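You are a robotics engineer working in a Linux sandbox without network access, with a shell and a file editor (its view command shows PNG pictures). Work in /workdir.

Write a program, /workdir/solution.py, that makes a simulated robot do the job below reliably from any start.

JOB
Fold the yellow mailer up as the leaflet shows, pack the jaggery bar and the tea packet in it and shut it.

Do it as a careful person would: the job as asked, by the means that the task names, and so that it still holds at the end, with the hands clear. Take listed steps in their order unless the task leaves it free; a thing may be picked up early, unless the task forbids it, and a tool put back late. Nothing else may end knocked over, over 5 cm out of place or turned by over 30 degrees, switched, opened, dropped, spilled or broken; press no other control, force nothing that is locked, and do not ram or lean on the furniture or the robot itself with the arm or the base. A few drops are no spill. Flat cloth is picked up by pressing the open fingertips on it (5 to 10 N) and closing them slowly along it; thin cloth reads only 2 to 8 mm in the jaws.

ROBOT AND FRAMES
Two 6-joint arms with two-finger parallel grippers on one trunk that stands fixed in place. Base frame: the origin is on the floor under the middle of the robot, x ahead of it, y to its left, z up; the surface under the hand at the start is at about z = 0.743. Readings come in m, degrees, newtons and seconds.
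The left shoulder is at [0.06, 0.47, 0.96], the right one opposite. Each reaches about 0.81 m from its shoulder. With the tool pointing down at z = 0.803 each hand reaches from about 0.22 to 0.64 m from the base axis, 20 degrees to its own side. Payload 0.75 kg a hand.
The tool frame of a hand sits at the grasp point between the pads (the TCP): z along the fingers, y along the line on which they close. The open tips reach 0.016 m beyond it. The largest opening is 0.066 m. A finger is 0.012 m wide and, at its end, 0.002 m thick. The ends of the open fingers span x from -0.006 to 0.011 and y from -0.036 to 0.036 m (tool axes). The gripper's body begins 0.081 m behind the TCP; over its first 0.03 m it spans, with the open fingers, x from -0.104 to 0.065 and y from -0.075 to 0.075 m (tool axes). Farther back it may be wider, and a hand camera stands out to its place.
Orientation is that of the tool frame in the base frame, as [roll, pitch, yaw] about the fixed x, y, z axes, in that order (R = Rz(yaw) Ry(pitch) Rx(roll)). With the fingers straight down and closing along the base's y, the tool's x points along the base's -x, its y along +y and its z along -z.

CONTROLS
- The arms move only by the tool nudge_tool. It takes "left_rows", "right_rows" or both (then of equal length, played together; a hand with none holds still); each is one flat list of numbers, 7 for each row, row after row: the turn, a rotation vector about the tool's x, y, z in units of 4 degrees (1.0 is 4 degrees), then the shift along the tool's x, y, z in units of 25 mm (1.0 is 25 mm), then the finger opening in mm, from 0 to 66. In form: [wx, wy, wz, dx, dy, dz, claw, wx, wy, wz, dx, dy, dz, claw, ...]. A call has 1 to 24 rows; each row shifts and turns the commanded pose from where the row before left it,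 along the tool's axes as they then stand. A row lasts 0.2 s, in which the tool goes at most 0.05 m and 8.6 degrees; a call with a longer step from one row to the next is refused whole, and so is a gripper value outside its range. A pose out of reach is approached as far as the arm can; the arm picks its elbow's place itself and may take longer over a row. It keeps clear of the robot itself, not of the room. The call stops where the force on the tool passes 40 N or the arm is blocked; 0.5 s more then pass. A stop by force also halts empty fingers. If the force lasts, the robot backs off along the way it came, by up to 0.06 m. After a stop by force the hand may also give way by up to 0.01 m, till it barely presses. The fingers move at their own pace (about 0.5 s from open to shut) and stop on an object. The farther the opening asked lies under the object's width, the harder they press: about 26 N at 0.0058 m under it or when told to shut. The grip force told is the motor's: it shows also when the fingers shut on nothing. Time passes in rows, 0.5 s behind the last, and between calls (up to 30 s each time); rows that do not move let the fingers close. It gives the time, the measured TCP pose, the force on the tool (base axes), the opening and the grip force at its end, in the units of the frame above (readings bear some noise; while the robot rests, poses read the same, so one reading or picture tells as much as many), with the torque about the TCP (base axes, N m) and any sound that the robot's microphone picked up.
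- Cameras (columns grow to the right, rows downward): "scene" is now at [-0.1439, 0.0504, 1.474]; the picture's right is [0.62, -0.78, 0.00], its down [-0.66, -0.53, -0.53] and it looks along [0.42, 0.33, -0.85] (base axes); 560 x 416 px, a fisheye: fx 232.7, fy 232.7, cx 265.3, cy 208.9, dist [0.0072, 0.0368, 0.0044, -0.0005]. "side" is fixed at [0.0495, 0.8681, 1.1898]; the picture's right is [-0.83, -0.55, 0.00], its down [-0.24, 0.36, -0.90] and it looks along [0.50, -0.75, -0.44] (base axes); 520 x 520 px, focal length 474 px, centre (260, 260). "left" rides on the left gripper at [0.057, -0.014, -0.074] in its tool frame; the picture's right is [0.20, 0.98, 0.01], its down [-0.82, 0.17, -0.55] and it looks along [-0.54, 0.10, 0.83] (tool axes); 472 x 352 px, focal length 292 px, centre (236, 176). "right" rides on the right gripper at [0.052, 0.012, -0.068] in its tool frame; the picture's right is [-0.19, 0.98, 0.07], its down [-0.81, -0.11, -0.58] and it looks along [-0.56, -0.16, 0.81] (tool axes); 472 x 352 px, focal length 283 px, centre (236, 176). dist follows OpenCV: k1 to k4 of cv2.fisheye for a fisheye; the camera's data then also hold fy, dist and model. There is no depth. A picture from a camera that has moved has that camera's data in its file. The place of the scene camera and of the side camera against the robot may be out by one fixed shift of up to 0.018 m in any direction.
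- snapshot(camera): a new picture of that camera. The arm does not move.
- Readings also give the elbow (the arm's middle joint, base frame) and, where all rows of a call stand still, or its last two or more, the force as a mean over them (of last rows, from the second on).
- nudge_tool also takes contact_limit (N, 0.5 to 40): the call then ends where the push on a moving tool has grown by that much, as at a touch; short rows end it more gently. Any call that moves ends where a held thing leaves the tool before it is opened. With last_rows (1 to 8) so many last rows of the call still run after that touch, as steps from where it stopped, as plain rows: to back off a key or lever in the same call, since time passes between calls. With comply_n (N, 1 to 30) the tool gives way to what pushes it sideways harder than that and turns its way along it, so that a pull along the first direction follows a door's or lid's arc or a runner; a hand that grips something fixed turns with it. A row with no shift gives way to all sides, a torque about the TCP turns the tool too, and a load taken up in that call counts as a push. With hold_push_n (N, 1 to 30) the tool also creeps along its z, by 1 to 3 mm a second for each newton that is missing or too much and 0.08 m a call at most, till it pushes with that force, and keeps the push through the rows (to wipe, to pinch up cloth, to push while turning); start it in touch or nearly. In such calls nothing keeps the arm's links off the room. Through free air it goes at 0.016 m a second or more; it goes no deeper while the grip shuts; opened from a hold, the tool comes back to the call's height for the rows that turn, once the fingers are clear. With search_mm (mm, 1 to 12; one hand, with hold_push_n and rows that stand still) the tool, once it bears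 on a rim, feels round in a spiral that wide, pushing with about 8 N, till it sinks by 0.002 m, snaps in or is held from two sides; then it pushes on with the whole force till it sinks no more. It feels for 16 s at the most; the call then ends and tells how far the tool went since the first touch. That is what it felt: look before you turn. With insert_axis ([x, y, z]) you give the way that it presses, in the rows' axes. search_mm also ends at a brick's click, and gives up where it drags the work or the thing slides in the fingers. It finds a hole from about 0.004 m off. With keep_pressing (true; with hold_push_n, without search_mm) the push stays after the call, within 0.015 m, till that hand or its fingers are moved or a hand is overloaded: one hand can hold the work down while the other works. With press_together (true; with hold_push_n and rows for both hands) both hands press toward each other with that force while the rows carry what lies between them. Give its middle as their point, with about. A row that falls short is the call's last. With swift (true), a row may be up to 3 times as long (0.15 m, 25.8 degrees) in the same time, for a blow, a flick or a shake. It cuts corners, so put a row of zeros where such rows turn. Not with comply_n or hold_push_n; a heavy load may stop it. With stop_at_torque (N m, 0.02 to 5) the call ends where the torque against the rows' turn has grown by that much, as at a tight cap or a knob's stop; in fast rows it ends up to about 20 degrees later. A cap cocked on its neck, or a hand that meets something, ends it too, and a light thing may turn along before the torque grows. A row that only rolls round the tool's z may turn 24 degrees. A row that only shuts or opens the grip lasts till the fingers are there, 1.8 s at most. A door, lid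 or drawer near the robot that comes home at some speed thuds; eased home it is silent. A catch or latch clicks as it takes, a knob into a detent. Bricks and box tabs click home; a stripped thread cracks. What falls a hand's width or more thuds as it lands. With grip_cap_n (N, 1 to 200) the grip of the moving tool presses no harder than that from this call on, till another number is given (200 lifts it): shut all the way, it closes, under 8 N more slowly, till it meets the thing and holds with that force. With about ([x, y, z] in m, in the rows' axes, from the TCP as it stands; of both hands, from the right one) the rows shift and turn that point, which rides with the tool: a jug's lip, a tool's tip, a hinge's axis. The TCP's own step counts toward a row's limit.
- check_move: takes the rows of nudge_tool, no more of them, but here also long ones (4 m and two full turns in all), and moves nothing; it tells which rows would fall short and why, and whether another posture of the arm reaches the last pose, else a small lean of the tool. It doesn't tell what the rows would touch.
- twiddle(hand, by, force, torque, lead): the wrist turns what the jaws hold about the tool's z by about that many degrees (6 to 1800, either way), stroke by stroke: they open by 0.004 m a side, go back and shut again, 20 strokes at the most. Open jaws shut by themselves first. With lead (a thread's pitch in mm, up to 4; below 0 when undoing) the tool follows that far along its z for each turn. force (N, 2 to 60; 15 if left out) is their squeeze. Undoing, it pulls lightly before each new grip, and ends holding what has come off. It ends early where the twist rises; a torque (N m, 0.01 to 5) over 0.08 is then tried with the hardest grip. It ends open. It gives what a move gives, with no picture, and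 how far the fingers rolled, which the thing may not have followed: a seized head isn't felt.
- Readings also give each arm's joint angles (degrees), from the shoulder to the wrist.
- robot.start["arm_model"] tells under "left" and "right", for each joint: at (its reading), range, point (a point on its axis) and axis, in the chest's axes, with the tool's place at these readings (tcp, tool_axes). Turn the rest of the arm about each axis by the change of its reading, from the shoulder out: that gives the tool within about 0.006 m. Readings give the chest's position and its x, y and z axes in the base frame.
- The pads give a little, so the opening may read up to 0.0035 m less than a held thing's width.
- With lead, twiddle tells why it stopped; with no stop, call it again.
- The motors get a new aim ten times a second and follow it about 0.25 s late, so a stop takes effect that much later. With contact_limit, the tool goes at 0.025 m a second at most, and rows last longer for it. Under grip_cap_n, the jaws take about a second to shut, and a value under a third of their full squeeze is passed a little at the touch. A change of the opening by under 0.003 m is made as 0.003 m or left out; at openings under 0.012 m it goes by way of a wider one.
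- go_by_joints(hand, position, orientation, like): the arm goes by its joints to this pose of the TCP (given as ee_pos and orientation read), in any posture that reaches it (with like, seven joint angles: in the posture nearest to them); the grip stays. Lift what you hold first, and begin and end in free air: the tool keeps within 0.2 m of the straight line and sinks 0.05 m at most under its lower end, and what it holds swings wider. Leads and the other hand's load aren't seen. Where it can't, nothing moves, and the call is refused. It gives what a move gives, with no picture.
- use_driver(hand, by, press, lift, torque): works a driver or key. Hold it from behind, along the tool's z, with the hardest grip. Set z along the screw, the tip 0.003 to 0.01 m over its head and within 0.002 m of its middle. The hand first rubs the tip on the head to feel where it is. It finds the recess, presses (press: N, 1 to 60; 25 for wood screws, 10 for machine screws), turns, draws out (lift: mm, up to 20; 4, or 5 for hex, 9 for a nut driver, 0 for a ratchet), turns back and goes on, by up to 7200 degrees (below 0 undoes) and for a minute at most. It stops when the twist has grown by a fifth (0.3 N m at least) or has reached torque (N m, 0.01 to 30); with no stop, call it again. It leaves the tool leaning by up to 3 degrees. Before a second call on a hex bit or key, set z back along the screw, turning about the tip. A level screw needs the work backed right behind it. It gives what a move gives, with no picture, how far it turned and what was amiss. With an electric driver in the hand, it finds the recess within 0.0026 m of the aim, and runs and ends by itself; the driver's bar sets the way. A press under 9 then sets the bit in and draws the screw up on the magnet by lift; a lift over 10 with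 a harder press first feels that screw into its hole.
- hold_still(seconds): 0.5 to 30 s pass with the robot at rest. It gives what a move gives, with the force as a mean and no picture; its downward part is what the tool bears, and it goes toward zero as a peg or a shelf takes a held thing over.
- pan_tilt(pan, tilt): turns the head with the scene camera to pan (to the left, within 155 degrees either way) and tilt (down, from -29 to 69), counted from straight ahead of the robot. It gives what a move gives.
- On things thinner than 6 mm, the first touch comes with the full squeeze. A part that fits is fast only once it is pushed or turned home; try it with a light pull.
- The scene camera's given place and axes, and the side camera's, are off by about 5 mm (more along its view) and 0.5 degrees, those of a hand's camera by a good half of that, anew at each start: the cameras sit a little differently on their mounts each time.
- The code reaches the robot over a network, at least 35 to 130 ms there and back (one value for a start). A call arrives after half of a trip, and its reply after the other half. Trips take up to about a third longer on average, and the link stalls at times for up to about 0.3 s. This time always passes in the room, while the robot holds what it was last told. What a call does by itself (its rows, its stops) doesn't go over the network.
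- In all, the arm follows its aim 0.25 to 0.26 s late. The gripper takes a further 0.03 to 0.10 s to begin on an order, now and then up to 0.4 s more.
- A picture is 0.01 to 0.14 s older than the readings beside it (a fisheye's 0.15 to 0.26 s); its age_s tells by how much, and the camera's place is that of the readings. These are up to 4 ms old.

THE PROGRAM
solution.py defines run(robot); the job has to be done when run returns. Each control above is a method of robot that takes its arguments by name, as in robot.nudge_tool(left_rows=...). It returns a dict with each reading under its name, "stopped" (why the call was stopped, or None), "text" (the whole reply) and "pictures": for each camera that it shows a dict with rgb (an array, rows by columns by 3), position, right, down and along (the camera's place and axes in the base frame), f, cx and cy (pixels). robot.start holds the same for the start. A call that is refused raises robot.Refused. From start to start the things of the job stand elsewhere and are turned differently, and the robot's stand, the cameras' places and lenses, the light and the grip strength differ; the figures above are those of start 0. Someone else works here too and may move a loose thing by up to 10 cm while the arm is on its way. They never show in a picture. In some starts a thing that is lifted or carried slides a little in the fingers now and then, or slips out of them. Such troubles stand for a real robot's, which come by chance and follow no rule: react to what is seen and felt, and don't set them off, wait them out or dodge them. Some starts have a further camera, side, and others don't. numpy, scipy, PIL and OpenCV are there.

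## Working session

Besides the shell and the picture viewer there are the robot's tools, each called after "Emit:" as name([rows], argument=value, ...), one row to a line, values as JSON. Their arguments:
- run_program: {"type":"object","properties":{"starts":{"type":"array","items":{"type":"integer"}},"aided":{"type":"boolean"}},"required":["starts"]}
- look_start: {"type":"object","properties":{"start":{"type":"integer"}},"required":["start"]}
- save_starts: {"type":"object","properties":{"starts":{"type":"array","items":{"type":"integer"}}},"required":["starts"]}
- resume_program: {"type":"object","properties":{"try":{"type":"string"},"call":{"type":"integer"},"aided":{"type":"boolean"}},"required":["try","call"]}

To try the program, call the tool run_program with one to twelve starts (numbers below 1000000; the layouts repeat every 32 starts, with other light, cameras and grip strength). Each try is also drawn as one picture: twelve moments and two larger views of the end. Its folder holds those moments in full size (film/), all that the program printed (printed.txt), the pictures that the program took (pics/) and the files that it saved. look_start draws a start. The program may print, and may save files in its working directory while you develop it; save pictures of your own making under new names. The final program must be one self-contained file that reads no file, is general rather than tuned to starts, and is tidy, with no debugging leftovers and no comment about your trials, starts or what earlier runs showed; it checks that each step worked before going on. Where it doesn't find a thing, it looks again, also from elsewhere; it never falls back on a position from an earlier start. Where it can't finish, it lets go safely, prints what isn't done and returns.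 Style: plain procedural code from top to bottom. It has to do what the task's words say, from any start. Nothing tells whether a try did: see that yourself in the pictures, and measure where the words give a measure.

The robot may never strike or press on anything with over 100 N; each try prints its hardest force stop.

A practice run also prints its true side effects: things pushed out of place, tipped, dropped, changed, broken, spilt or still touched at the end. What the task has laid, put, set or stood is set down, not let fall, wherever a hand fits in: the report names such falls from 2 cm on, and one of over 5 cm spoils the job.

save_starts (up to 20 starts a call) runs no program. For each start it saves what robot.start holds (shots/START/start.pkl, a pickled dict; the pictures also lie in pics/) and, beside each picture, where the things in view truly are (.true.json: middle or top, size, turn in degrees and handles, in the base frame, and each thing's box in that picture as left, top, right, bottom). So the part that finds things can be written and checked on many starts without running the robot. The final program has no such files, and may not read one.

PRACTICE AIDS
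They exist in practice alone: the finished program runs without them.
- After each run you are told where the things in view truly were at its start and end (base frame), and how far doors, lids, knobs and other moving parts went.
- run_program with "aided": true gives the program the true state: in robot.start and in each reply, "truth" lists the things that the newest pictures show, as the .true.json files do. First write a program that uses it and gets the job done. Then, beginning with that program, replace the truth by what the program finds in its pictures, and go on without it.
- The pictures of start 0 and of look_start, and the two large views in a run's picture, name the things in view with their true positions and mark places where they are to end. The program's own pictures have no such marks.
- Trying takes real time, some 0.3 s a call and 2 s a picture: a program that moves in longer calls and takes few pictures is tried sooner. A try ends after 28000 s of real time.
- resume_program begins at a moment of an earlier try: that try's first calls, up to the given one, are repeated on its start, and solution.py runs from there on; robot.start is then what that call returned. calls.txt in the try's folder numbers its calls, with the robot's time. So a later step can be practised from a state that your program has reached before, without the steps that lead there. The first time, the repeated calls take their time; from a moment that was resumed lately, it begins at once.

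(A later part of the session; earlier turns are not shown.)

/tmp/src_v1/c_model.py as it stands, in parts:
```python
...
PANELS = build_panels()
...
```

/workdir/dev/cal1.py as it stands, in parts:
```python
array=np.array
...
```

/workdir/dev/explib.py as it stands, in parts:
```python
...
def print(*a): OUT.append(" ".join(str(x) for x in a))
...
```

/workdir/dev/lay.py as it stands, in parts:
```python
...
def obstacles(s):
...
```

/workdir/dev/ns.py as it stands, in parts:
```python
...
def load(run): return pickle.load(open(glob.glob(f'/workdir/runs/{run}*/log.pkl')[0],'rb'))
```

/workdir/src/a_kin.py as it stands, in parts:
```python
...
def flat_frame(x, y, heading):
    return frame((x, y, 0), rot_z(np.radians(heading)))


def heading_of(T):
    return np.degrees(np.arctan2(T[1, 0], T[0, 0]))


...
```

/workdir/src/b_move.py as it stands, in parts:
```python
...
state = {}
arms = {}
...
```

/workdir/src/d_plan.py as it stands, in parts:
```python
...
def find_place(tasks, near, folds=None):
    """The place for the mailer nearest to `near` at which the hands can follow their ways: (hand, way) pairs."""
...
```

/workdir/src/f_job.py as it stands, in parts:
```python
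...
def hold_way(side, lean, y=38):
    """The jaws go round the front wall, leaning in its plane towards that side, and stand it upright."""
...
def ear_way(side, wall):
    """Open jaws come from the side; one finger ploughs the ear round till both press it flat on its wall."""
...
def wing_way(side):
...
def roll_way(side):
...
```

```bash
cd /workdir; cat src/f_job.py; cat dev/e3.py dev/x.py dev/dbg.py
```

```text
# ---------------------------------------------------------------- the folds

def fork_at(angle, y):
    """The left hand's open jaws round the lid's wing, one finger under it."""
    tilt, opening = np.interp(angle, (0, 45), (56, 76)), np.interp(angle, (0, 40), (50, 30))
    R = axes(attitude(-90, tilt, 0)[:, 2], inward(BACK, angle))
    return at(swing((HALF_DEPTH, y), BACK, 135, angle, -CARD / 2), R, -opening / 2), opening


def lift_back():
    approach("left", [(raised(fork_at(0, 146)[0], 60), 50)])
    pin("right", pin_way((-15, -60, CARD), attitude(80, 50, 0), 27))
    see() #D
    work("left", [(raised(fork_at(0, 146)[0], 3), 50)], free=True)
    settle("left")
    work("left", [fork_at(0, 144), fork_at(0, 124)], 20)
    work("left", [(*fork_at(a, np.interp(a, (3, 50), (124, 80))), 2 * inward(BACK, a))
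                  for a in (3, 6, 10, 15, 20, 30, 40, 50, 60, 70, 80)], 70)
    st('forked', 'left') #D
    work("left", [fork_at(a, 80) for a in (70, 60, 50, 40, 35)] + [fork_at(35, 160)], free=True)
    withdraw("right", 0)


def pusher_at(angle, y=72, push=0):
    radius = np.interp(angle, (100, 120, 140, 155), (135, 100, 68, 52))
    R = attitude(-90, np.interp(angle, (100, 160), (72, 45)), 0)
    point = swing((HALF_DEPTH, y), BACK, radius, angle, -3 - 3 * abs(cos_sin(angle)[0]))
    return at(point, R), 0, push * inward(BACK, angle)


def crease_back(start):
    pin("right", pin_way((0, -180, CARD), attitude(80, 45, 0), 27))
    approach("left", [pusher_at(start - 10, 165)])
    work("left", [pusher_at(start - 10)], free=True)
    work("left", [pusher_at(a, push=np.interp(a, (100, 140, 174), (2, 6, 20))) for a in np.linspace(start, 174, 15)], 70)
    call("hold_still", seconds=12)
    work("left", [pusher_at(a) for a in range(170, 75, -10)] + [pusher_at(80, 170)], 80, free=True)


def chisel_at(angle, radius, push=0, opening=24):
    """The left hand's lower finger under the front wall."""
    R = attitude(0, 90 - max(angle, 48), -90)
    point = swing((-HALF_DEPTH, -45), FRONT, radius, angle, -CARD / 2)
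    return at(point + UP, R, -np.sign(R[0, 1]) * max(opening, CARD) / 2), opening, push * inward(FRONT, max(angle, 30))


def lift_front():
    approach("left", [(raised(chisel_at(0, 74)[0], 35), 24)])
    pin("right", pin_way((-5, -80, CARD), attitude(80, 52, 0), 36))
    see() #D
    work("left", [(raised(chisel_at(0, 74)[0], 4), 24)], free=True)
    settle("left")
    work("left", [(chisel_at(0, 72)[0], 24, -1.5 * UP), (chisel_at(0, 56)[0], 24, (2, 0, -1.5))], 15)
    work("left", [chisel_at(a, np.interp(a, (0, 50), (56, 52)), 4) for a in np.linspace(4, 50, 11)], 40)
    work("left", [chisel_at(45, 44, 2), chisel_at(42, 34, 1), chisel_at(46, 34, 2, 8)], 30)
    grip("left", 0)
    st(f'pinched w{width("left"):.1f}', 'left') #D
    withdraw("right", 130)
    work("left", [(chisel_at(a, 34, 0, 0)[0], 0, -3 * UP) for a in range(55, 106, 10)])
    work("left", [chisel_at(a, 34, 0, 0) for a in range(100, 59, -10)])


def hold_way(side, lean, y=38):
    """The jaws go round the front wall, leaning in its plane towards that side, and stand it upright."""
    s, (c, n) = SIDE[side], cos_sin(lean)

    def on_wall(angle, radius):
        pointing = -c * (swing((0, 0), FRONT, 1, angle) - UP * CARD / 2) - [0, s * n, 0]
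        return at(swing((-HALF_DEPTH, s * y), FRONT, radius, angle), axes(pointing, -s * inward(FRONT, angle)))

    start = max(state["folds"]["front"], 51)
    return [(on_wall(start, 90), 34), (on_wall(start, 36), 34)] + [(on_wall(a, 36), 0) for a in np.linspace(start, 91, 4)]


def hold_front(hand, way):
    approach(hand, way)
    settle(hand, 2)
    work(hand, way[1:2], 60, free=True)
    grip(hand, 0)
    work(hand, way[2:])


def tuck_way(side, most=110):
    s = SIDE[side]

    def on_tuck(angle):
        tuck = panel_frames(np.eye(4), {**state["folds"], "tuck": angle})["tuck"]
        return at(apply(tuck, (TUCK_CREASE + 32, s * 48, CARD / 2)), axes((0, -s, 0), s * tuck[:3, 2]))

    start = on_tuck(state["folds"]["tuck"])
    return ([(backed(start, 55), 44), (start, 44)] + [(on_tuck(a), 0) for a in np.linspace(10, most, 8)]
            + [(on_tuck(a), 0) for a in np.linspace(most, most * 0.55, 4)])


def crease_tuck(hand, way):
    approach(hand, way)
    work(hand, way[1:2], free=True)
    grip(hand, 0)
    work(hand, way[2:10])
    snap('scene'); st('tuck', hand) #D
    work(hand, way[10:])
    let_go(hand, 60, 34)


def ear_way(side, wall):
    """Open jaws come from the side; one finger ploughs the ear round till both press it flat on its wall."""
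    s, out = SIDE[side], {"front": -1, "back": 1}[wall]
    lean, start = state["folds"][wall], min(state["folds"]["%s %s ear" % (side, wall)], 0) - 25

    def finger(angle, radius, height, opening=66):
        c, n = cos_sin(angle)
        R = attitude(-90 * s, np.interp(height, (16, 42), (54, 70)), 0) if out > 0 else attitude(-90 * s, 50, 180)
        point = swing((out * HALF_DEPTH, s * (EAR_CREASE + radius * c)), (out, 0), height,
                      lean if height < 20 else 90, radius * n)
        return at(point, R, -out * np.sign(R[0, 1]) * opening / 2), opening

    if wall == "back":
        way = [finger(a, 46, 14) for a in (start, 0, 20, 40, 60, 80, 100, 70)]
        way += [finger(35, 46, 19), finger(35, 40, 42), finger(60, 38, 42), finger(80, 36, 42)]
    else:
        way = [finger(a, 38, 42) for a in (start, 0, 20, 40, 60, 80)]
    return [(backed(way[0][0], 45), 66), *way, finger(100, 35, 42, 58), finger(120, 36, 42, 48),
            finger(140, 38, 42, 36), (finger(170, 30, 42, 10)[0], 14)]


def wing_way(side):
    s = SIDE[side]
    lid = panel_frames(np.eye(4), state["folds"])["lid"]
    R = axes(attitude(-90 * s, 68, 0)[:, 2], s * lid[:3, 2])

    def finger(angle, radius, opening=66):
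        c, n = cos_sin(angle)
        point = apply(lid, (LID_CREASE + 48, s * (WING_CREASE + radius * c), CARD / 2 + radius * n))
        return at(point, R, s * opening / 2), opening

    way = [finger(a, 42) for a in range(-25, 96, 20)]
    return [(backed(way[0][0], 45), 66), *way, finger(110, 38, 58), finger(125, 38, 48), finger(140, 38, 36),
            (finger(170, 30, 10)[0], 14)]


def fold_flap(hand, way, seconds=0):
    approach(hand, way)
    work(hand, way[1:2], free=True)
    work(hand, way[2:-1], 50)
    st('ploughed', hand) #D
    work(hand, way[-1:], 25)
    grip(hand, 0, 20)
    st(f'flap shut w{width(hand):.1f}', hand) #D
    if seconds:
        call("hold_still", seconds=seconds)
    shut = way[-1][0]
    work(hand, [(shut, 40), (backed(shut, 25), 66), (backed(shut, 75), 66)], 70, free=True)


def roller_at(side, outer, over, tilt, opening, push=0, reach=46):
    """A finger's end on the inner side wall, which has been rolled `over` the outer wall's top."""
    s = SIDE[side]
    folds = {side + " outer": outer, side + " top": over / 2, side + " inner": over / 2}
    inner = panel_frames(np.eye(4), folds)[side + " inner"]
    R = rot_x(-s * np.radians(tilt)) @ attitude(0, np.interp(outer, (0, 60), (0, 24)), 0)
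    return at(apply(inner, (0, s * (INNER_CREASE + reach), 0)), R, -s * opening / 2), opening, push * inner[:3, 2]


def roll_way(side):
    under = [(raised(roller_at(side, 0, 0, 50, 0, reach=reach)[0], height), 0)
             for reach, height in ((80, 20), (72, 4), (54, 4))]
    return under + [roller_at(side, *row) for row in (
        (10, 0, 55, 0, 1), (25, 0, 60, 0, 2), (40, 0, 60, 0, 2), (55, 5, 55, 0, 2), (70, 10, 45, 0, 2),
        (85, 15, 35, 0, 3), (90, 30, 28, 15, 4), (90, 50, 18, 35, 5), (90, 70, 8, 55, 5), (90, 90, 0, 66, 5),
        (90, 105, 0, 66, 5), (90, 120, 0, 60, 5), (90, 135, 0, 48, 5), (90, 150, 0, 36, 4), (90, 165, 0, 24, 2),
        (90, 180, 0, 12))]


def roll_side(hand, side):
    way, holder = roll_way(side), OTHER[hand]
    approach(hand, way)
    held = arms[holder]["goal"]
    move(holder, [(raised(held, 28), 0)])
    work(hand, way[1:3], 50, free=True)
    move(holder, [(held, 0)], 50)
    work(hand, way[3:], 50)
    st(f'rolled w{width(hand):.0f}', hand) #D
    grip(hand, 0, 14, -15 * UP)
    for depth in (4, 8, 12):
        work(hand, [(raised(way[-1][0], -depth), 0, -20 * UP)], 20)
        snap('side'); st(f'down w{width(hand):.1f}', hand) #D
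    work(hand, [(raised(way[-1][0], -8), 0)])
    grip(hand, 36)
    work(hand, [(backed(way[-1][0], 70), 36)], free=True)
def main():
    prep();grip('left',36);withdraw('left',70,0);see();st('start')
    crease_tuck('left',tuck_way('left'));see(tuck=55);st('tuck')
    fold_flap('left',wing_way('left'),3);see(Lw=98);st('wing')
    let_go('right',110);see(F=84);st('free')
    w=hold_way('left',0,25);hold_front('left',w);carry('left',flat_frame(440,190,-90),30);carry('left',flat_frame(440,160,-180),30);let_go('left',80);see();st('turned')
    approach('left',[(at((-20,-200,120),attitude(90,30,180)),66)])
    hold_front('right',hold_way('left',48));see(F=90);st('held','right')
    fold_flap('left',ear_way('right','front'));see(Rfe=95);st('fe')
    fold_flap('left',ear_way('right','back'));see(Rbe=95);st('be')
    if state['folds']['right back ear']<70: return
    roll_side('left','right');see(Ro=90,Rt=90,Ri=90);st('rolled')
    fold_flap('left',wing_way('right'),3);see(Rw=98);st('wing');snap('side')
PN={'F':'front','B':'back','lid':'lid','tuck':'tuck',**{a+k:s+' '+v for a,s in zip('LR',HANDS) for k,v in dict(o='outer',t='top',i='inner',fe='front ear',be='back ear',w='wing').items()}}
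def see(cam='scene',**dry):
    if DRY and state.get('seen')==len(RESUME): state['folds'].update({PN[k]:v for k,v in dry.items()});return
    snap(cam);state['box']=true_frame();state['seen']=len(RESUME) if DRY else -1
    state['folds'].update({PN[k]:v for k,v in dry.items()});state['folds'].update({PN[k]:ang(k) for k in PN if LONG[k] in FRESH})
def prep():
    state['folds']={**{n:0. for n in PANELS},**state['folds']};state['obstacles']=np.array([[389.,-300,20]]);state['edges']=np.array([[-1,0,-235.]])
import pickle
np.set_printoptions(precision=1,suppress=True,linewidth=220)
DRY=False;OUT=[];LOG=[];TRUTH={};FRESH=set()
def say(*a): OUT.append(" ".join(str(x) for x in a))
SHORT={'front wall':'F','back wall':'B','lid':'lid','tuck flap':'tuck','left outer wall':'Lo','left wall top':'Lt','left inner wall':'Li','right outer wall':'Ro','right wall top':'Rt','right inner wall':'Ri','left front ear':'Lfe','left back ear':'Lbe','right front ear':'Rfe','right back ear':'Rbe','left lid wing':'Lw','right lid wing':'Rw'}
LONG={v:'yellow mailer '+k for k,v in SHORT.items()}
def _note(r,name):
    FRESH.clear()
    for t in r.get('truth',[]): TRUTH[t['name']]=t; FRESH.add(t['name'])
    import copy
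    LOG.append(dict(tag=name,arms=copy.deepcopy(arms),state=copy.deepcopy({k:v for k,v in state.items() if k not in('robot','reading','views')}),**r))
    if r['stopped']: say('  STOP',len(LOG)-1,r['stopped'][:100])
    for l in r['text'].split('\n'):
        if 'sound' in l or 'heard' in l or 'click' in l: say('  HEARD',len(LOG)-1,l)
_call=call
def call(name,**a):
    r=_call(name,**a);_note(r,name)
    if r['stopped'] and ('force' in r['stopped'] or 'blocked' in r['stopped']): raise RuntimeError('guard')
    if 'out of reach' in r['text']: say(r['text'][r['text'].index('out of reach')-11:][:200]);raise RuntimeError('reach')
    return r
def ang(n): return TRUTH[LONG[n]]['now'] if LONG[n] in TRUTH else np.nan
def true_frame():
    loc={'':(0,0),' back wall':(59,0),' front wall':(-59,0),' left outer wall':(0,93.3),' right outer wall':(0,-93.3)}
    ks=[k for k in loc if 'yellow mailer'+k in FRESH]
    A=np.array([complex(*loc[k]) for k in ks]);B=np.array([complex(*TRUTH['yellow mailer'+k]['pivot' if k else 'centre'][:2]) for k in ks])*1000
    a=np.angle(((B-B.mean())*np.conj(A-A.mean())).sum()+3000*np.exp(1j*np.radians(TRUTH['yellow mailer']['yaw']+90)));c=B.mean()-A.mean()*np.exp(1j*a)
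    return flat_frame(c.real,c.imag,np.degrees(a))
def st(tag='',*hands):
    s=''
    if TRUTH:
        M=true_frame();D=inverse(state.get('box',M))@M
        s=f"M{D[:2,3]} {heading_of(D):.1f} t{TRUTH['yellow mailer']['tilt']} | "+' '.join(f"{v}={ang(v):.0f}" for v in LONG if LONG[v] in FRESH and abs(ang(v))>0.5)
    else: M=state['box']
    say(len(LOG)-1,tag,*[f"{h[0]}{(inverse(M)@pose(h))[:3,3]} f{(M[:3,:3].T@force(h)).round().astype(int)}" for h in hands],s)
def snap(*cams):
    for c in cams: call('snapshot',camera=c)
def run(robot):
    begin(robot)
    if RESUME:
        import base64
        d=pickle.loads(base64.b64decode(RESUME));arms.update(d['arms']);state.update(d['state']);LOG.extend([None]*d['n'])
    _note(robot.start,'start')
    try: main()
    except Exception:
        import traceback,sys; say(*[f'{f.name}:{f.lineno}' for f in traceback.extract_tb(sys.exc_info()[2])],repr(sys.exc_info()[1]))
    finally:
        pickle.dump(LOG,open('log.pkl','wb')); open('out.txt','w').write('\n'.join(OUT)+'\n')
```

```bash
cd /workdir; cat dev/build.py dev/b.sh dev/dry.py dev/col.py dev/cal1.py dev/ns.py dev/lay.py dev/o.sh dev/last.sh dev/mont.py dev/util.py dev/top.py
```

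```text
import sys,glob,pickle,base64
# build.py experiment.py [run call]
s=''.join(open(f).read() for f in sorted(glob.glob('/workdir/src/*.py')))
if len(sys.argv)>1:
    R=''
    if len(sys.argv)>2:
        n=int(sys.argv[3]);e=pickle.load(open(glob.glob(f'/workdir/runs/{sys.argv[2]}*/log.pkl')[0],'rb'))[n]
        R=base64.b64encode(pickle.dumps(dict(arms=e['arms'],state=e['state'],n=n))).decode()
    s+=f'RESUME={R!r}\n'+open('/workdir/dev/dbg.py').read()+''.join(open('/workdir/dev/'+f).read() for f in sys.argv[1].split(','))
open('/workdir/solution.py','w').write(s.rstrip()+'\n')
compile(s,'solution.py','exec')
#!/bin/sh
cd /workdir && python3 dev/build.py cal1.py,x.py,$1 $2 $3 && cd dev && python3 dry.py $2 $3
# dry.py run call : run solution.py against ideal kinematics, report reach / collisions
import sys,col,pickle,glob,numpy as np
from scipy.spatial.transform import Rotation
g={};exec(compile(open('/workdir/solution.py').read(),'solution.py','exec'),g)
e=col.load(sys.argv[1])[int(sys.argv[2])]
class Fake:
    start={k:v for k,v in e.items() if k not in('tag','arms','state')};Refused=ValueError;t=0
    def __getattr__(s,n): return lambda **a: dict(g['state']['reading'],stopped=None,text='')
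cur={};seen={}
def play(tracks,free=False,**o):
    st,arms=g['state'],g['arms'];r=st['reading']=dict(st['reading']);n=max(map(len,tracks.values()));Fake.t+=n*.2+.7
    import traceback;where='/'.join(f'{f.name}:{f.lineno}' for f in traceback.extract_stack()[:-1] if f.filename=='solution.py' and f.name not in('run','main','move','travel'))
    for h in g['HANDS']: cur.setdefault(h,(arms[h]['goal'],arms[h]['opening']))
    for i in range(n):
        for h,s in tracks.items():
            q,w,p=s[min(i,len(s)-1)]
            if np.abs(q-arms[h]['q']).max()>.45: seen[(where,h,'jump')]=-np.degrees(np.abs(q-arms[h]['q']).max())
            arms[h].update(q=q,opening=w,push=np.array(p),goal=g['pose_at'](h,q));cur[h]=(arms[h]['goal'],w)
            T=g['chain'](h,q)[0];r[h+'_ee_pos']=(T[:3,3]-16*T[:3,2])/1000;r[h+'_orientation']=Rotation.from_matrix(T[:3,:3]).as_euler('xyz',degrees=True)
            r[h+'_joint angles']=np.insert(np.degrees(q),2,0);r[h+'_width']=w/1000
        if i%2==0 or i==n-1:
          for h in tracks:
            B=st['box'];I=col.inverse(B);O=cur[col.OTHER[h]]
            for k,d in col.check(h,I@cur[h][0],cur[h][1],st.get('folds',{}),(I@O[0],O[1]),boxes=((round(B[0,3]),round(B[1,3]),round(col.heading_of(B))),)).items():
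                if 'other' in k and d>18: continue
                seen[(where,h,k)]=min(d,seen.get((where,h,k),99))
g['play']=play;g['DRY']=True
import os;os.chdir('/tmp');g['run'](Fake())
out={}
for (w,h,k),d in seen.items(): out.setdefault((w,h[0]),[]).append(f'{k} {d:.0f}')
for k,v in out.items(): print(*k,'; '.join(v).replace('left ','L').replace('right ','R'))
if 'Error' in g['OUT'][-1] or 'Trouble' in g['OUT'][-1]: print(g['OUT'][-1])
print('dry time',int(Fake.t))
from ns import *
from scipy.spatial import cKDTree
def loft(secs,step=4):
    P=[]
    for a,b in zip(secs,secs[1:]):
        a,b=np.array(a,float),np.array(b,float)
        ts=np.linspace(0,1,int(abs(a[0]-b[0])/step)+2)
        for t in ts:
            z,x0,x1,y0,y1=a+(b-a)*t
            xs=np.linspace(x0,x1,int(abs(x1-x0)/step)+2);ys=np.linspace(y0,y1,int(abs(y1-y0)/step)+2)
            P+=[(x,y,z) for x in xs for y in ys if t in(0,1) or x in(x0,x1) or y in(y0,y1)]
    return np.array(P)
FING=loft([(0,-2,8,0,1.5),(-45,-22,16,0,21),(-66,-30,25,4,26),(-90,-23,17,5,26),(-97,-23,14,0,26)],3)
def parts(hand,w):
    cy=-14*SIDE[hand]
    return dict(fp=FING+[0,w/2,0],fm=(FING+[0,w/2,0])*[1,-1,1],cam=CAM+[0,cy,0],**BODY)
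CAM=loft([(-86,42,62,-10,10),(-108,44,64,-10,10),(-125,12,30,-10,10)])
BODY=dict(rail=loft([(-97,-33,14,-76,76),(-118,-33,14,-76,76)]),motor=loft([(-118,-42,12,-22,22),(-150,-42,12,-22,22)],6),
 dummy=loft([(-113,-104,-70,-22,22),(-135,-115,-55,-22,22),(-160,-115,-30,-22,22)],5),wrist=loft([(-150,-35,35,-35,35),(-250,-35,35,-35,35)],8))
def cloud(hand,T,w,box=None):
    d={k:apply(T,p) for k,p in parts(hand,w).items()}
    if box is not None:
        q=solve_arm(hand,frame((0,0,741))@box@T)[0]
        if q is not None:
            pts=apply(inverse(frame((0,0,741))@box),chain(hand,q)[2]);u=unit(pts[3]-pts[2]);a=unit(np.cross(u,UP));b=np.cross(u,a)
            d['fore']=np.array([pts[2]+(pts[3]-pts[2])*t+32*(a*np.cos(f)+b*np.sin(f)) for t in np.linspace(0,1,30) for f in np.arange(0,6.28,.3)])
    return d
def pdist(name,F,P):
    Q=apply(inverse(F),P);o=PANELS[name][3][:,:2];e=np.roll(o,-1,0)-o
    n=unit(np.c_[e[:,1],-e[:,0]]);n*=np.sign(((o-o.mean(0))*n).sum(1))[:,None]
    d=(Q[:,:2]@n.T-(o*n).sum(1)).max(1);z=np.abs(Q[:,2]-1.5)-1.5
    return np.where((d>0)&(z>0),np.hypot(d,z),np.maximum(d,z))
def check(hand,T,w,folds,other=None,boxes=((390,170,0),),lim=8,tipfree=12):
    """T in mailer frame."""
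    B=flat_frame(*boxes[0]);C=cloud(hand,T,w,B);fr=panel_frames(np.eye(4),folds);out={}
    for k,P in C.items():
        if k in('fp','fm'): P=P[FING[:,2]<-tipfree]
        for n,F in fr.items():
            d=pdist(n,F,P).min()
            if d<(lim if k[0]!='f' else 3): out[k+':'+n]=d
        if P[:,2].min()<(lim if k[0]!='f' else 1): out[k+':table']=P[:,2].min()
        W=apply(B,P);d=np.hypot(np.maximum(W[:,0]-165,0),np.maximum(W[:,2]-90,0)).min()
        if d<35: out[k+':platform']=d
    if other is not None:
        O=cloud(OTHER[hand],*other,B);names=np.concatenate([[k]*len(p) for k,p in O.items()]);t=cKDTree(np.vstack(list(O.values())))
        for k,P in C.items():
            d,i=t.query(P,distance_upper_bound=40)
            if d.min()<30: out[k+':other '+names[i[d.argmin()]]]=d.min()
    for b in boxes:
        q=solve_arm(hand,frame((0,0,741))@flat_frame(*b)@T);q=max(q,key=joint_margin)
        if joint_margin(q)<6: out[f'joint{b}']=joint_margin(q)
        elif abs(q[4])<.25: out[f'sing{b}']=np.degrees(q[4])
    return out
def sweep(tag,items,**k):
    worst={}
    for i,it in enumerate(items):
        for n,d in check(*it,**k).items():
            if n not in worst or d<worst[n][0]: worst[n]=(d,i)
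    print(tag,'; '.join(f'{n} {d:.0f}@{i}' for n,(d,i) in worst.items()))
state['box']=np.eye(4)
array=np.array
def use_cal():
    arms['left'].update({'base': array([[   0.99997781,    0.00339616,   -0.00573026,    7.35710496],
       [  -0.00339593,    0.99999423,    0.00004933,   -0.80525651],
       [   0.00573039,   -0.00002987,    0.99998358, -745.01685802],
       [   0.        ,    0.        ,    0.        ,    1.        ]]), 'offsets': array([ 0.00790297,  0.00011889,  0.00274055, -0.0331042 ,  0.02170625,  0.02026105]), 'mount': array([[  0.17646177,  -0.7811902 ,  -0.5988348 ,  46.90632174],
       [  0.98258578,   0.10383487,   0.1540893 , -17.1154972 ],
       [ -0.05819312,  -0.61559743,   0.78590926, -84.95802482],
       [  0.        ,   0.        ,   0.        ,   1.        ]])});forget_aim('left')
    arms['right'].update({'base': array([[   0.99996504,   -0.00275049,   -0.00789698,    9.04767537],
       [   0.00265991,    0.99993082,   -0.01145814,    8.02335739],
       [   0.00792795,    0.01143674,    0.99990317, -739.98088161],
       [   0.        ,    0.        ,    0.        ,    1.        ]]), 'offsets': array([-0.02370952,  0.00541435,  0.00215125,  0.06027705,  0.02061431, -0.05307855]), 'mount': array([[ -0.2058934 ,  -0.76250071,  -0.61335191,  44.2112325 ],
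       [  0.97315474,  -0.09366794,  -0.21022885,  19.08034125],
       [  0.10284823,  -0.64017105,   0.7613168 , -89.32719935],
       [  0.        ,   0.        ,   0.        ,   1.        ]])});forget_aim('right')
import glob,pickle,sys
exec(''.join(open(f).read() for f in sorted(glob.glob('/workdir/src/*.py'))))
from PIL import Image, ImageDraw
np.set_printoptions(precision=1,suppress=True,linewidth=220)
def load(run): return pickle.load(open(glob.glob(f'/workdir/runs/{run}*/log.pkl')[0],'rb'))
from ns import *
import json
def truth(s):
    tr={}
    for c in('scene','left','right','side'):
        try:
            d=json.load(open(f'/workdir/shots/{s}/pics/000_{c}.true.json'))
            for t in (d if isinstance(d,list) else d['things']): tr[t['name']]=t
        except FileNotFoundError: pass
    return tr
if __name__=='__main__':
  P=rim_points(np.eye(4),{})[0][::4]
  for s in range(32):
    tr=truth(s);m=tr['yellow mailer'];n=tr.get('napkin');a,b=[np.array(tr[k]['centre']) for k in('tea packet','jaggery bar')];t=tr.get('parcel tray',dict(centre=(a+b)/2,size=[.127,.191],yaw=90+np.degrees(np.arctan2(*(a-b)[1::-1]))))
    T=flat_frame(t['centre'][0]*1000,t['centre'][1]*1000,t['yaw']);hs=np.array(t['size'][:2])*500
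    o=[]
    for x,h in((340,0),(400,0),(400,-15),(400,20)):
        for y in range(400,-10,-10):
            Q=apply(inverse(T)@flat_frame(x,y,h),P)[:,:2]
            if np.linalg.norm(np.maximum(np.abs(Q)-hs,0),axis=1).min()<15: break
        o.append(y+10)
    print(s,(np.array(m['centre'][:2])*1000).astype(int),int(m['yaw']+90),'tray',T[:2,3].astype(int),int(t['yaw']),o,n and (np.array(n['centre'][:2])*1000).astype(int))
def obstacles(s):
    tr=truth(s);a,b=[np.array(tr[k]['centre']) for k in('tea packet','jaggery bar')]
    tr.setdefault('parcel tray',dict(centre=(a+b)/2,size=[.127,.191,.012],yaw=90+np.degrees(np.arctan2(*(a-b)[1::-1]))))
    P=[np.array([(675+z*.3,y,z) for y in range(-200,500,12) for z in range(0,300,12)])]
    for k in('parcel tray','tea packet','jaggery bar'):
        t=tr[k];h=np.array(t['size'])*500
        P.append(apply(flat_frame(t['centre'][0]*1000,t['centre'][1]*1000,t['yaw']),np.mgrid[-h[0]:h[0]:14j,-h[1]:h[1]:14j,2:2*h[2]+3:2j].reshape(3,-1).T))
    return np.vstack(P)
#!/bin/sh
cat $(/workdir/dev/last.sh)/out.txt | sed 's/ t0 |//; s/ w[0-9]* f\[[^]]*\]//; s/  */ /g'
#!/bin/sh
ls -d /workdir/runs/* | sort | tail -${1:-1}
import sys, numpy as np
from PIL import Image, ImageDraw
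# mont.py out cols scale files...
out,cols,sc=sys.argv[1],int(sys.argv[2]),float(sys.argv[3])
fs=sys.argv[4:]
ims=[]
for f in fs:
    crop=None
    if '@' in f: f,c=f.split('@'); crop=tuple(int(x) for x in c.split(','))
    im=Image.open(f).convert('RGB')
    if crop: im=im.crop(crop)
    im=im.resize((int(im.width*sc),int(im.height*sc)),Image.BICUBIC)
    a=np.array(im)/255.
    im=Image.fromarray((a**0.7*255).astype(np.uint8))
    ImageDraw.Draw(im).text((3,3),f.split('/')[-1],fill=(255,255,0))
    ims.append(im)
w=max(i.width for i in ims);h=max(i.height for i in ims)
rows=(len(ims)+cols-1)//cols
M=Image.new('RGB',(w*cols,h*rows))
for k,i in enumerate(ims): M.paste(i,(k%cols*w,k//cols*h))
M.save(out)
import json, numpy as np, cv2, pickle
from PIL import Image
from scipy.spatial.transform import Rotation as Rot
np.set_printoptions(precision=4,suppress=True,linewidth=200)
def loadpic(f):
    d=json.load(open(f.replace('.png','.json')))
    d={k:(np.array(v) if isinstance(v,list) else v) for k,v in d.items()}
    d['rgb']=np.array(Image.open(f).convert('RGB'))
    return d
def camT(p):
    R=np.array([p['right'],p['down'],p['along']]).T
    u,_,vt=np.linalg.svd(R)
    T=np.eye(4);T[:3,:3]=u@vt;T[:3,3]=p['position'];return T
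def projc(p,C):
    if p.get('model')=='fisheye':
        r=np.hypot(C[...,0],C[...,1])+1e-12; th=np.arctan2(r,C[...,2]);k=p['dist']
        d=th*(1+k[0]*th**2+k[1]*th**4+k[2]*th**6+k[3]*th**8)/r
        return np.stack([p['cx']+p['f']*d*C[...,0],p['cy']+p['fy']*d*C[...,1]],-1)
    z=np.maximum(C[...,2],1e-4)
    return np.stack([p['cx']+p['f']*C[...,0]/z,p['cy']+p['f']*C[...,1]/z],-1)
def proj(p,P,T=None):
    if T is None: T=camT(p)
    return projc(p,(np.asarray(P)-T[:3,3])@T[:3,:3])
from util import *
import sys
from PIL import ImageDraw
out=[]
names=set()
for s in range(32):
    p=loadpic(f'../shots/{s}/pics/000_scene.png');tr={}
    for c in('scene','left','right','side'):
        try:
            d=json.load(open(f'../shots/{s}/pics/000_{c}.true.json'))
            for t in (d if isinstance(d,list) else d['things']): tr[t['name']]=t
        except FileNotFoundError: pass
    names|=set(tr)
    z=tr['yellow mailer']['foot_top_z'][0]
    x,y=np.meshgrid(np.arange(.95,.05,-.005),np.arange(.65,-.6,-.005),indexing='ij')
    uv=proj(p,np.stack([x,y,x*0+z],-1)).astype('f')
    im=cv2.remap(p['rgb'],uv[...,0],uv[...,1],cv2.INTER_LINEAR)
    im=Image.fromarray(((im/255)**.6*255).astype('u1'));d=ImageDraw.Draw(im);d.text((2,2),str(s),fill=(255,0,0))
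    d.ellipse((128,112,132,116),fill=(255,0,0))
    out.append(np.array(im))
print([n for n in names if 'yellow' not in n])
Image.fromarray(np.vstack([np.hstack(out[i*8:i*8+8]) for i in range(4)])).save('/tmp/m.png')
```

```bash
cd /workdir; cat dev/flat.py dev/cal2.py dev/cal3.py dev/cal4.py; ls runs/045_start1 runs/045_start1/pics | head -40
```

```text
from util import *
from scipy.optimize import least_squares
from scipy.ndimage import map_coordinates, gaussian_filter
import glob
half=[(-123.3,11),(-123.3,90),(-121.3,91),(-119,120),(-105.3,144.7),(-65,144.7),(-61.3,141),None,(-60,146),(-60,159),(-55.5,159),(-52.8,228.3),(-42.5,228.3),(-40,231.3),(-21.5,231.3),(-19,228.3),(19,228.3),(21.5,231.3),(40,231.3),(42.5,228.3),(52.8,228.3),(55.5,159),(60,159),(60,146),None,(61.3,141),(65,144.7),(105.3,144.7),(119,120),(120.7,100),None,(131,99.5),(138.3,110),(148.5,120.2),(164.7,132.2),(175.5,138.7),(212.8,138.7),(232.2,84.5),None,(241,78.4),(277,78.4),(284.3,76.8),(290.3,73.2),(295.7,67.2),(298.6,57),(298.6,0)]
def samples(step=4):
    P=[];N=[]
    for a,b in zip(half,half[1:]):
        if a is None or b is None: continue
        a,b=np.array(a,float),np.array(b,float);l=np.linalg.norm(b-a)
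        if l<5: continue
        t=(b-a)/l;n=np.array([-t[1],t[0]]);k=int(l/step)
        for s in(np.arange(k)+.5)/k:
            for m in(1,-1): P.append((a+(b-a)*s)*[1,m]);N.append(n*[1,m])
    return np.c_[P,np.zeros(len(P))]/1000,np.c_[N,np.zeros(len(P))]
def yellow(rgb):
    a=rgb.astype(np.float32)
    return gaussian_filter(a[...,0]-a[...,2],.7), gaussian_filter(a,(1,1,0))
def search(p,Y,A,uv,nn,rng):
    s=np.arange(-rng-3,rng+3.01,.5)
    pts=uv[:,None]+nn[:,None]*s[None,:,None]-.5
    ok=(pts[...,0].min(1)>1)&(pts[...,1].min(1)>1)&(pts[...,0].max(1)<Y.shape[1]-2)&(pts[...,1].max(1)<Y.shape[0]-2)
    v=map_coordinates(Y,[pts[...,1],pts[...,0]],order=1)
    g=v[:,:-4]-v[:,4:];g=g[:,4:-4];ss=s[6:-6]
    k=np.clip(g.argmax(1),1,len(ss)-2);i=np.arange(len(k))
    a,b,c=g[i,k-1],g[i,k],g[i,k+1]
    d=ss[k]+.25*np.clip((a-c)/np.minimum(a-2*b+c,-1e-6),-1,1)
    e=uv+nn*d[:,None]
    o=e+nn*4-.5
    out=np.stack([map_coordinates(A[...,c],[o[:,1],o[:,0]],order=1) for c in range(3)],1)
    ok&=(b>15)&(out[:,1]>out[:,0]*1.02)
    return e,ok
def mv(T,x):
    D=np.eye(4);D[:3,:3]=Rot.from_rotvec(x[3:6]).as_matrix();D[:3,3]=x[:3];return T@D
def pj(p,P,T,k=(0,0,0,0)):
    uv=proj(p,P,T);c=np.array([p['cx'],p['cy']]);d=(uv-c)/p['f']
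    return c+k[2:4]+d*p['f']*(1+k[1]+k[0]*np.minimum((d*d).sum(-1,keepdims=True),2))
def fit(p,T,P,N,k=np.zeros(4),rngs=(25,14,7,4,3)):
    Y,A=yellow(p['rgb']);T0=T;x=np.zeros(6)
    for rng in rngs:
        T=mv(T0,x)
        uv=pj(p,P,T,k);t=pj(p,P+np.cross([0,0,1],N)*.001,T,k)-uv;nn=np.c_[-t[:,1],t[:,0]];nn/=np.linalg.norm(nn,axis=1)[:,None]+1e-9
        nn*=np.sign((nn*(pj(p,P+N*.001,T,k)-uv)).sum(1))[:,None]
        e,ok=search(p,Y,A,uv,nn,rng)
        f=lambda x:np.r_[((pj(p,P[ok],mv(T0,x),k)-e[ok])*nn[ok]).sum(1),x[:3]/.01*rng/10,x[3:]/.06*rng/10]
        s=least_squares(f,x,loss='cauchy',f_scale=rng/6);x=s.x
    return mv(T0,x),e,nn,ok,s.fun[:-6]
def mframe(r):
    T={t['name']:t for t in r['truth']}
    loc={'':(0,0),' back wall':(91.6,0),' front wall':(-91.2,0),' lid':(181.5,0)}
    for s,m in(('left',1),('right',-1)):
        for n,(a,b) in {'back ear':(90.2,116.2),'front ear':(-90.2,116.2),'inner wall':(0,197.2),'outer wall':(0,126),'wall top':(0,161.8),'lid wing':(182,106.2)}.items(): loc[f' {s} {n}']=(a,m*b)
    A=np.array([complex(*loc[k]) for k in loc if 'yellow mailer'+k in T])/1000;B=np.array([complex(*T['yellow mailer'+k]['centre'][:2]) for k in loc if 'yellow mailer'+k in T])
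    a=np.angle(((B-B.mean())*np.conj(A-A.mean())).sum());c=B.mean()-A.mean()*np.exp(1j*a)
    M=np.eye(4);M[:3,:3]=Rot.from_euler('z',a).as_matrix();M[:3,3]=c.real,c.imag,(np.sum(T['yellow mailer']['foot_top_z'])+T['yellow mailer']['centre'][2])/3+.0015
    return M
if __name__=='__main__':
    P,N=samples();D=[]
    for run in('009_start1','009_start3'):
        L=pickle.load(open(f'../runs/{run}/log.pkl','rb'));M=mframe(L[0])
        for i,r in enumerate(L):
            if r['tag']!='snap': continue
            (h,p),=r['pictures'].items()
            if h=='scene': continue
            T0=np.linalg.inv(M)@camT(p)
            T,e,nn,ok,res=fit(p,T0,P,N)
            D.append(dict(run=run,h=h,p=p,T0=T0,T=T,M=M,r=L[i-1],n=ok.sum(),med=np.median(np.abs(res))))
    print([(int(d['n']),round(float(d['med']),2)) for d in D])
    pickle.dump(D,open('cal.pkl','wb'))
from flat import *
from kin import *
from servo import rpose
np.set_printoptions(precision=2)
P,N=samples()
DD=[d for d in pickle.load(open('cal.pkl','rb')) if d['n']>60 and d['med']<.6]
def T4(p,R): T=np.eye(4);T[:3,:3]=R;T[:3,3]=p;return T
def grav(h,q):
    p,R,ax,pt=chain(h,q);t=np.zeros(6)
    for c,m,n in(((pt[1]*.3+pt[2]*.7),.8,2),(pt[2]*.5+pt[3]*.5,1.2,3),(p-R[:,2]*.15,.2,5),(p-R[:,2]*.1-R[:,0]*.025,.6,6)):
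        t[:n]+=np.einsum('ij,ij->i',np.cross(c-pt,[0,0,-9.81*m]),ax)[:n]
    return t
for d in DD:
    _,e,nn,ok,res=fit(d['p'],d['T'],P,N,rngs=(3,));g=np.abs(res)<1.2
    d.update(P=P[ok][g],e=e[ok][g],nn=nn[ok][g]);h=d['h']
    d['Tt']=T4(*rpose(d['r'],h));d['q']=ik(h,*rpose(d['r'],h));d['g']=grav(h,d['q']);d['mount']=np.linalg.inv(d['Tt'])@camT(d['p'])
if __name__=='__main__':
 for run in('009_start1','009_start3'):
  for h in('left','right'):
    D=[d for d in DD if d['run']==run and d['h']==h]
    f=lambda x:np.concatenate([((pj(d['p'],d['P'],mv(d['T'],x[4+6*i:10+6*i]),x[:4])-d['e'])*d['nn']).sum(1) for i,d in enumerate(D)])
    s=least_squares(f,np.zeros(4+6*len(D)),x_scale='jac',max_nfev=4);print(run,h,len(D),'lens',s.x[:4]*[100,100,1,1],'rms',s.fun.std())
    E=[]
    for d in D:
        Tt=d['M']@d['T']@np.linalg.inv(d['mount'])
        E.append(np.r_[(Tt[:3,3]-d['Tt'][:3,3])*1000,np.degrees(Rot.from_matrix(d['Tt'][:3,:3].T@Tt[:3,:3]).as_rotvec())])
    print('  tcp err mean',np.mean(E,0),'std',np.std(E,0))
    for name,mask in(('mount',[0]*6+[1]*6+[0]*12),('offs',[1]*12+[0]*12),('flex',[1]*18+[0]*6),('lash',[1]*24)):
        def f(x):
            x=x*mask;out=[]
            for d in D:
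                q=d['q']+np.radians(x[:6]+x[12:18]*d['g']+x[18:24]*np.tanh(d['g']/.05))
                T=np.linalg.inv(d['M'])@mv(T4(*fk(h,q)),np.r_[x[6:9]/1000,np.radians(x[9:12])])@d['mount']
                out.append(((pj(d['p'],d['P'],T)-d['e'])*d['nn']).sum(1))
            return np.concatenate(out+[x*.3])
        s=least_squares(f,np.zeros(24),max_nfev=6);print('  ',name,'rms %.2f'%s.fun.std(),*[s.x[i:i+6] for i in range(0,24,6) if mask[i]])
from cal2 import *
for run in('009_start1','009_start3'):
  L=[r for r in pickle.load(open(f'../runs/{run}/log.pkl','rb')) if 'time' in r]
  for h in('left','right'):
    D=[d for d in DD if d['run']==run and d['h']==h]
    for d in D:
        i=[r['time'] for r in L].index(d['r']['time']);d['dir']=np.sign(d['q']-ik(h,*rpose(L[i-2],h)))
        d['qj']=qread(d['r'],h)
    names=['offs','mount','flex','lash','world','dir','gain','sq']
    for use in(['world'],['world','dir'],['world','gain'],['world','flex','lash'],['world','gain','sq'],names):
        mask=np.repeat([n in use+['offs','mount'] for n in names],6)
        def f(x):
            x=x*mask;out=[]
            for d in D:
                q=d['q']+np.radians(x[:6]+x[12:18]*d['g']+x[18:24]*np.tanh(d['g']/.05)+x[30:36]*d['dir']+x[36:42]*np.sin(d['q'])+x[42:48]*np.cos(d['q']))
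                T=np.linalg.inv(mv(d['M'],np.r_[x[24:27]/1000,np.radians(x[27:30])]))@mv(T4(*fk(h,q)),np.r_[x[6:9]/1000,np.radians(x[9:12])])@d['mount']
                out.append(((pj(d['p'],d['P'],T)-d['e'])*d['nn']).sum(1))
            return np.concatenate(out+[x*.5])
        s=least_squares(f,np.zeros(48),max_nfev=6);print('  ',use[1:3],'rms %.2f'%s.fun.std(),*[s.x[i:i+6] for i in range(0,48,6) if mask[i] and len(use)<5 and (len(use)==1 or names[i//6] in use[1:])])
    print()
from cal2 import *
import glob
ns={};exec(''.join(open(f).read() for f in sorted(glob.glob('/workdir/src/*.py'))),ns)
out={}
mm=lambda T:ns['frame'](T[:3,3]*1000,T[:3,:3])
for run in('009_start1','009_start3'):
  for h in('left','right'):
    D=[d for d in DD if d['run']==run and d['h']==h];M=mm(D[0]['M']);z=M[2,3]-3;M[2,3]=0
    def model(x): return dict(base=M@ns['small_move'](x[12:])@np.linalg.inv(M)@ns['frame']((0,0,-z)),offsets=np.radians(x[:6]),mount=ns['frame']((0,0,-16))@mm(D[0]['mount'])@ns['small_move'](x[6:12]))
    def f(x):
        m=model(x);o=[]
        for d in D:
            T=np.linalg.inv(M)@m['base']@ns['chain'](h,d['q']+m['offsets'])[0]@m['mount']
            o.append(((pj(d['p'],d['P']*1000+[0,0,3],T)-d['e'])*d['nn']).sum(1))
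        return np.concatenate(o+[x/([2]*6+[3,3,6,.3,.3,.3,5,5,5,.5,.5,.5])*2])
    s=least_squares(f,np.zeros(18),max_nfev=6);print(s.fun.std(),s.x);out[run[-1],h]=model(s.x)
pickle.dump(out,open('calib.pkl','wb'))
np.set_printoptions(precision=8)
open('cal1.py','w').write('array=np.array\ndef use_cal():\n'+''.join(f"    arms[{h!r}].update({out['1',h]!r});forget_aim({h!r})\n" for h in('left','right')))
tips={('1','left'):[(215,145),(216,190),(521,191),(505,226)],('1','right'):[(923,164),(938,197),(1209,116),(1208,160)],('3','left'):[(189,725),(191,770),(548,785),(529,824)],('3','right'):[(853,776),(877,806),(1141,681),(1148,718)]}
for (s,h),pts in tips.items():
    p=[d for d in DD if d['run'][-1]==s and d['h']==h][0]['p'];T=out[s,h]['mount'];o=[]
    for k,(u,v) in enumerate(pts):
        d=T[:3,:3]@[(u/1.5%472-236)/p['f'],(v/1.5%352-176)/p['f'],1];o.append((T[:3,3]-d*T[2,3]/d[2])[:2].round(1))
    print(s,h,T[:3,3].round(1),p['f'],*o)
runs/045_start1:
calls.txt
film
film.png
log.pkl
out.txt
pics
printed.txt
solution.py

runs/045_start1/pics:
208_side.json
208_side.png
210_side.json
210_side.png
212_side.json
212_side.png
215_side.json
215_side.png
217_side.json
217_side.png
220_side.json
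220_side.png
222_side.json
222_side.png
```

```bash
cd /workdir/dev; cat > /tmp/t.py <<'E'
from lay import *
import time
L=load('045');e=L[179];arms.update(e['arms']);state.update(e['state'])
state['folds']={**{n:0. for n in PANELS},**state['folds'],'front':84,'back':86,'left wing':95,'left outer':90,'left top':90,'left inner':90};state['edges']=np.array([[-1,0,-235.]])
print(state['folds'])
for s in (1,0,8,9,10):
    state['obstacles']=obstacles(s);t=time.time()
    B=find_place([('right',hold_way('left',48)),('left',ear_way('right','front')),('left',ear_way('right','back')),('left',roll_way('right')),('left',wing_way('right'))],flat_frame(420,100,170))
    print(s,B[:2,3],heading_of(B),state['room'],time.time()-t)
E
python3 - < /tmp/t.py; python3 lay.py | cut -c1-60
```

```text
{'floor': 0.0, 'front': 84, 'back': 86, 'lid': 0.4, 'tuck': 0.1, 'left outer': 90, 'left top': 90, 'left inner': 90, 'left front ear': 92.4, 'left back ear': 90.7, 'left wing': 95, 'right outer': 0.5, 'right top': -0.2, 'right inner': 0.2, 'right front ear': 0.7, 'right back ear': -17.3, 'right wing': 0.0}
1 [400. 100.] 180.0 8.140242162201218 0.06326556205749512
0 [340.  40.] 160.0 6.624295916189265 5.428333520889282
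8 [340. 100.] 160.0 4.822871672804852 5.88681960105896
9 [340.  80.] 160.0 5.463599166767981 5.541211843490601
10 [400. 100.] 180.0 8.140242162201218 0.04609823226928711
0 [395 279] 9 tray [512 -55] -88 [170, 260, 220, 260] None
1 [332  -7] 9 tray [ 389 -334] -100 [10, 10, 10, 10] None
2 [277 146] 17 tray [ 366 -238] -175 [110, 120, 120, 120] [ 
3 [333  62] -5 tray [ 355 -272] 71 [70, 50, 50, 20] None
4 [384 119] 33 tray [ 405 -219] -77 [100, 110, 100, 110] Non
5 [358  86] 32 tray [ 522 -248] 79 [10, 80, 20, 80] None
6 [334 124] 17 tray [ 411 -199] -59 [120, 150, 120, 150] Non
7 [369 219] 42 tray [ 310 -227] -12 [130, 120, 120, 70] None
8 [330 269] -14 tray [422 -81] 128 [230, 270, 230, 270] None
9 [402 292] -6 tray [458 -72] -59 [210, 250, 220, 250] None
10 [293 203] -13 tray [ 344 -155] -11 [210, 200, 200, 190] N
11 [337 105] -19 tray [ 420 -249] 22 [90, 110, 100, 110] Non
12 [370 143] 3 tray [ 440 -239] -95 [80, 80, 80, 80] None
13 [283  37] -5 tray [ 335 -323] 30 [40, 40, 40, 10] [ 472 -
14 [312 184] -9 tray [ 367 -233] -28 [130, 130, 130, 90] Non
15 [371 241] -2 tray [ 454 -250] 135 [40, 100, 50, 110] None
16 [286  27] 28 tray [ 350 -348] -24 [20, 10, 10, 10] None
17 [356  93] 11 tray [ 403 -309] 168 [50, 50, 50, 40] None
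18 [366 247] 1 tray [ 359 -202] -10 [150, 140, 140, 130] Non
19 [310 192] 32 tray [ 350 -170] 83 [150, 140, 140, 130] Non
20 [344  24] -5 tray [ 395 -356] 179 [10, 10, 10, 10] None
21 [335 229] 0 tray [ 448 -166] 239 [180, 190, 190, 170] Non
22 [326  49] 8 tray [ 327 -312] 150 [50, 30, 40, 10] None
23 [321 220] 20 tray [ 395 -193] 139 [160, 170, 160, 160] No
24 [450 142] 47 tray [ 439 -218] 144 [90, 160, 100, 150] Non
25 [357 295] 8 tray [ 428 -176] 177 [170, 170, 170, 170] Non
26 [382 149] 15 tray [ 482 -216] 239 [80, 130, 90, 140] None
27 [336  82] 2 tray [ 507 -273] -77 [10, 30, 20, 30] None
28 [326 162] 54 tray [ 533 -123] 220 [150, 180, 180, 210] No
29 [282 -10] 42 tray [ 408 -327] -89 [10, 10, 10, 10] None
30 [314 167] -19 tray [ 423 -187] 20 [160, 180, 160, 180] No
31 [294 151] -14 tray [ 353 -197] -151 [160, 160, 150, 100] 
```

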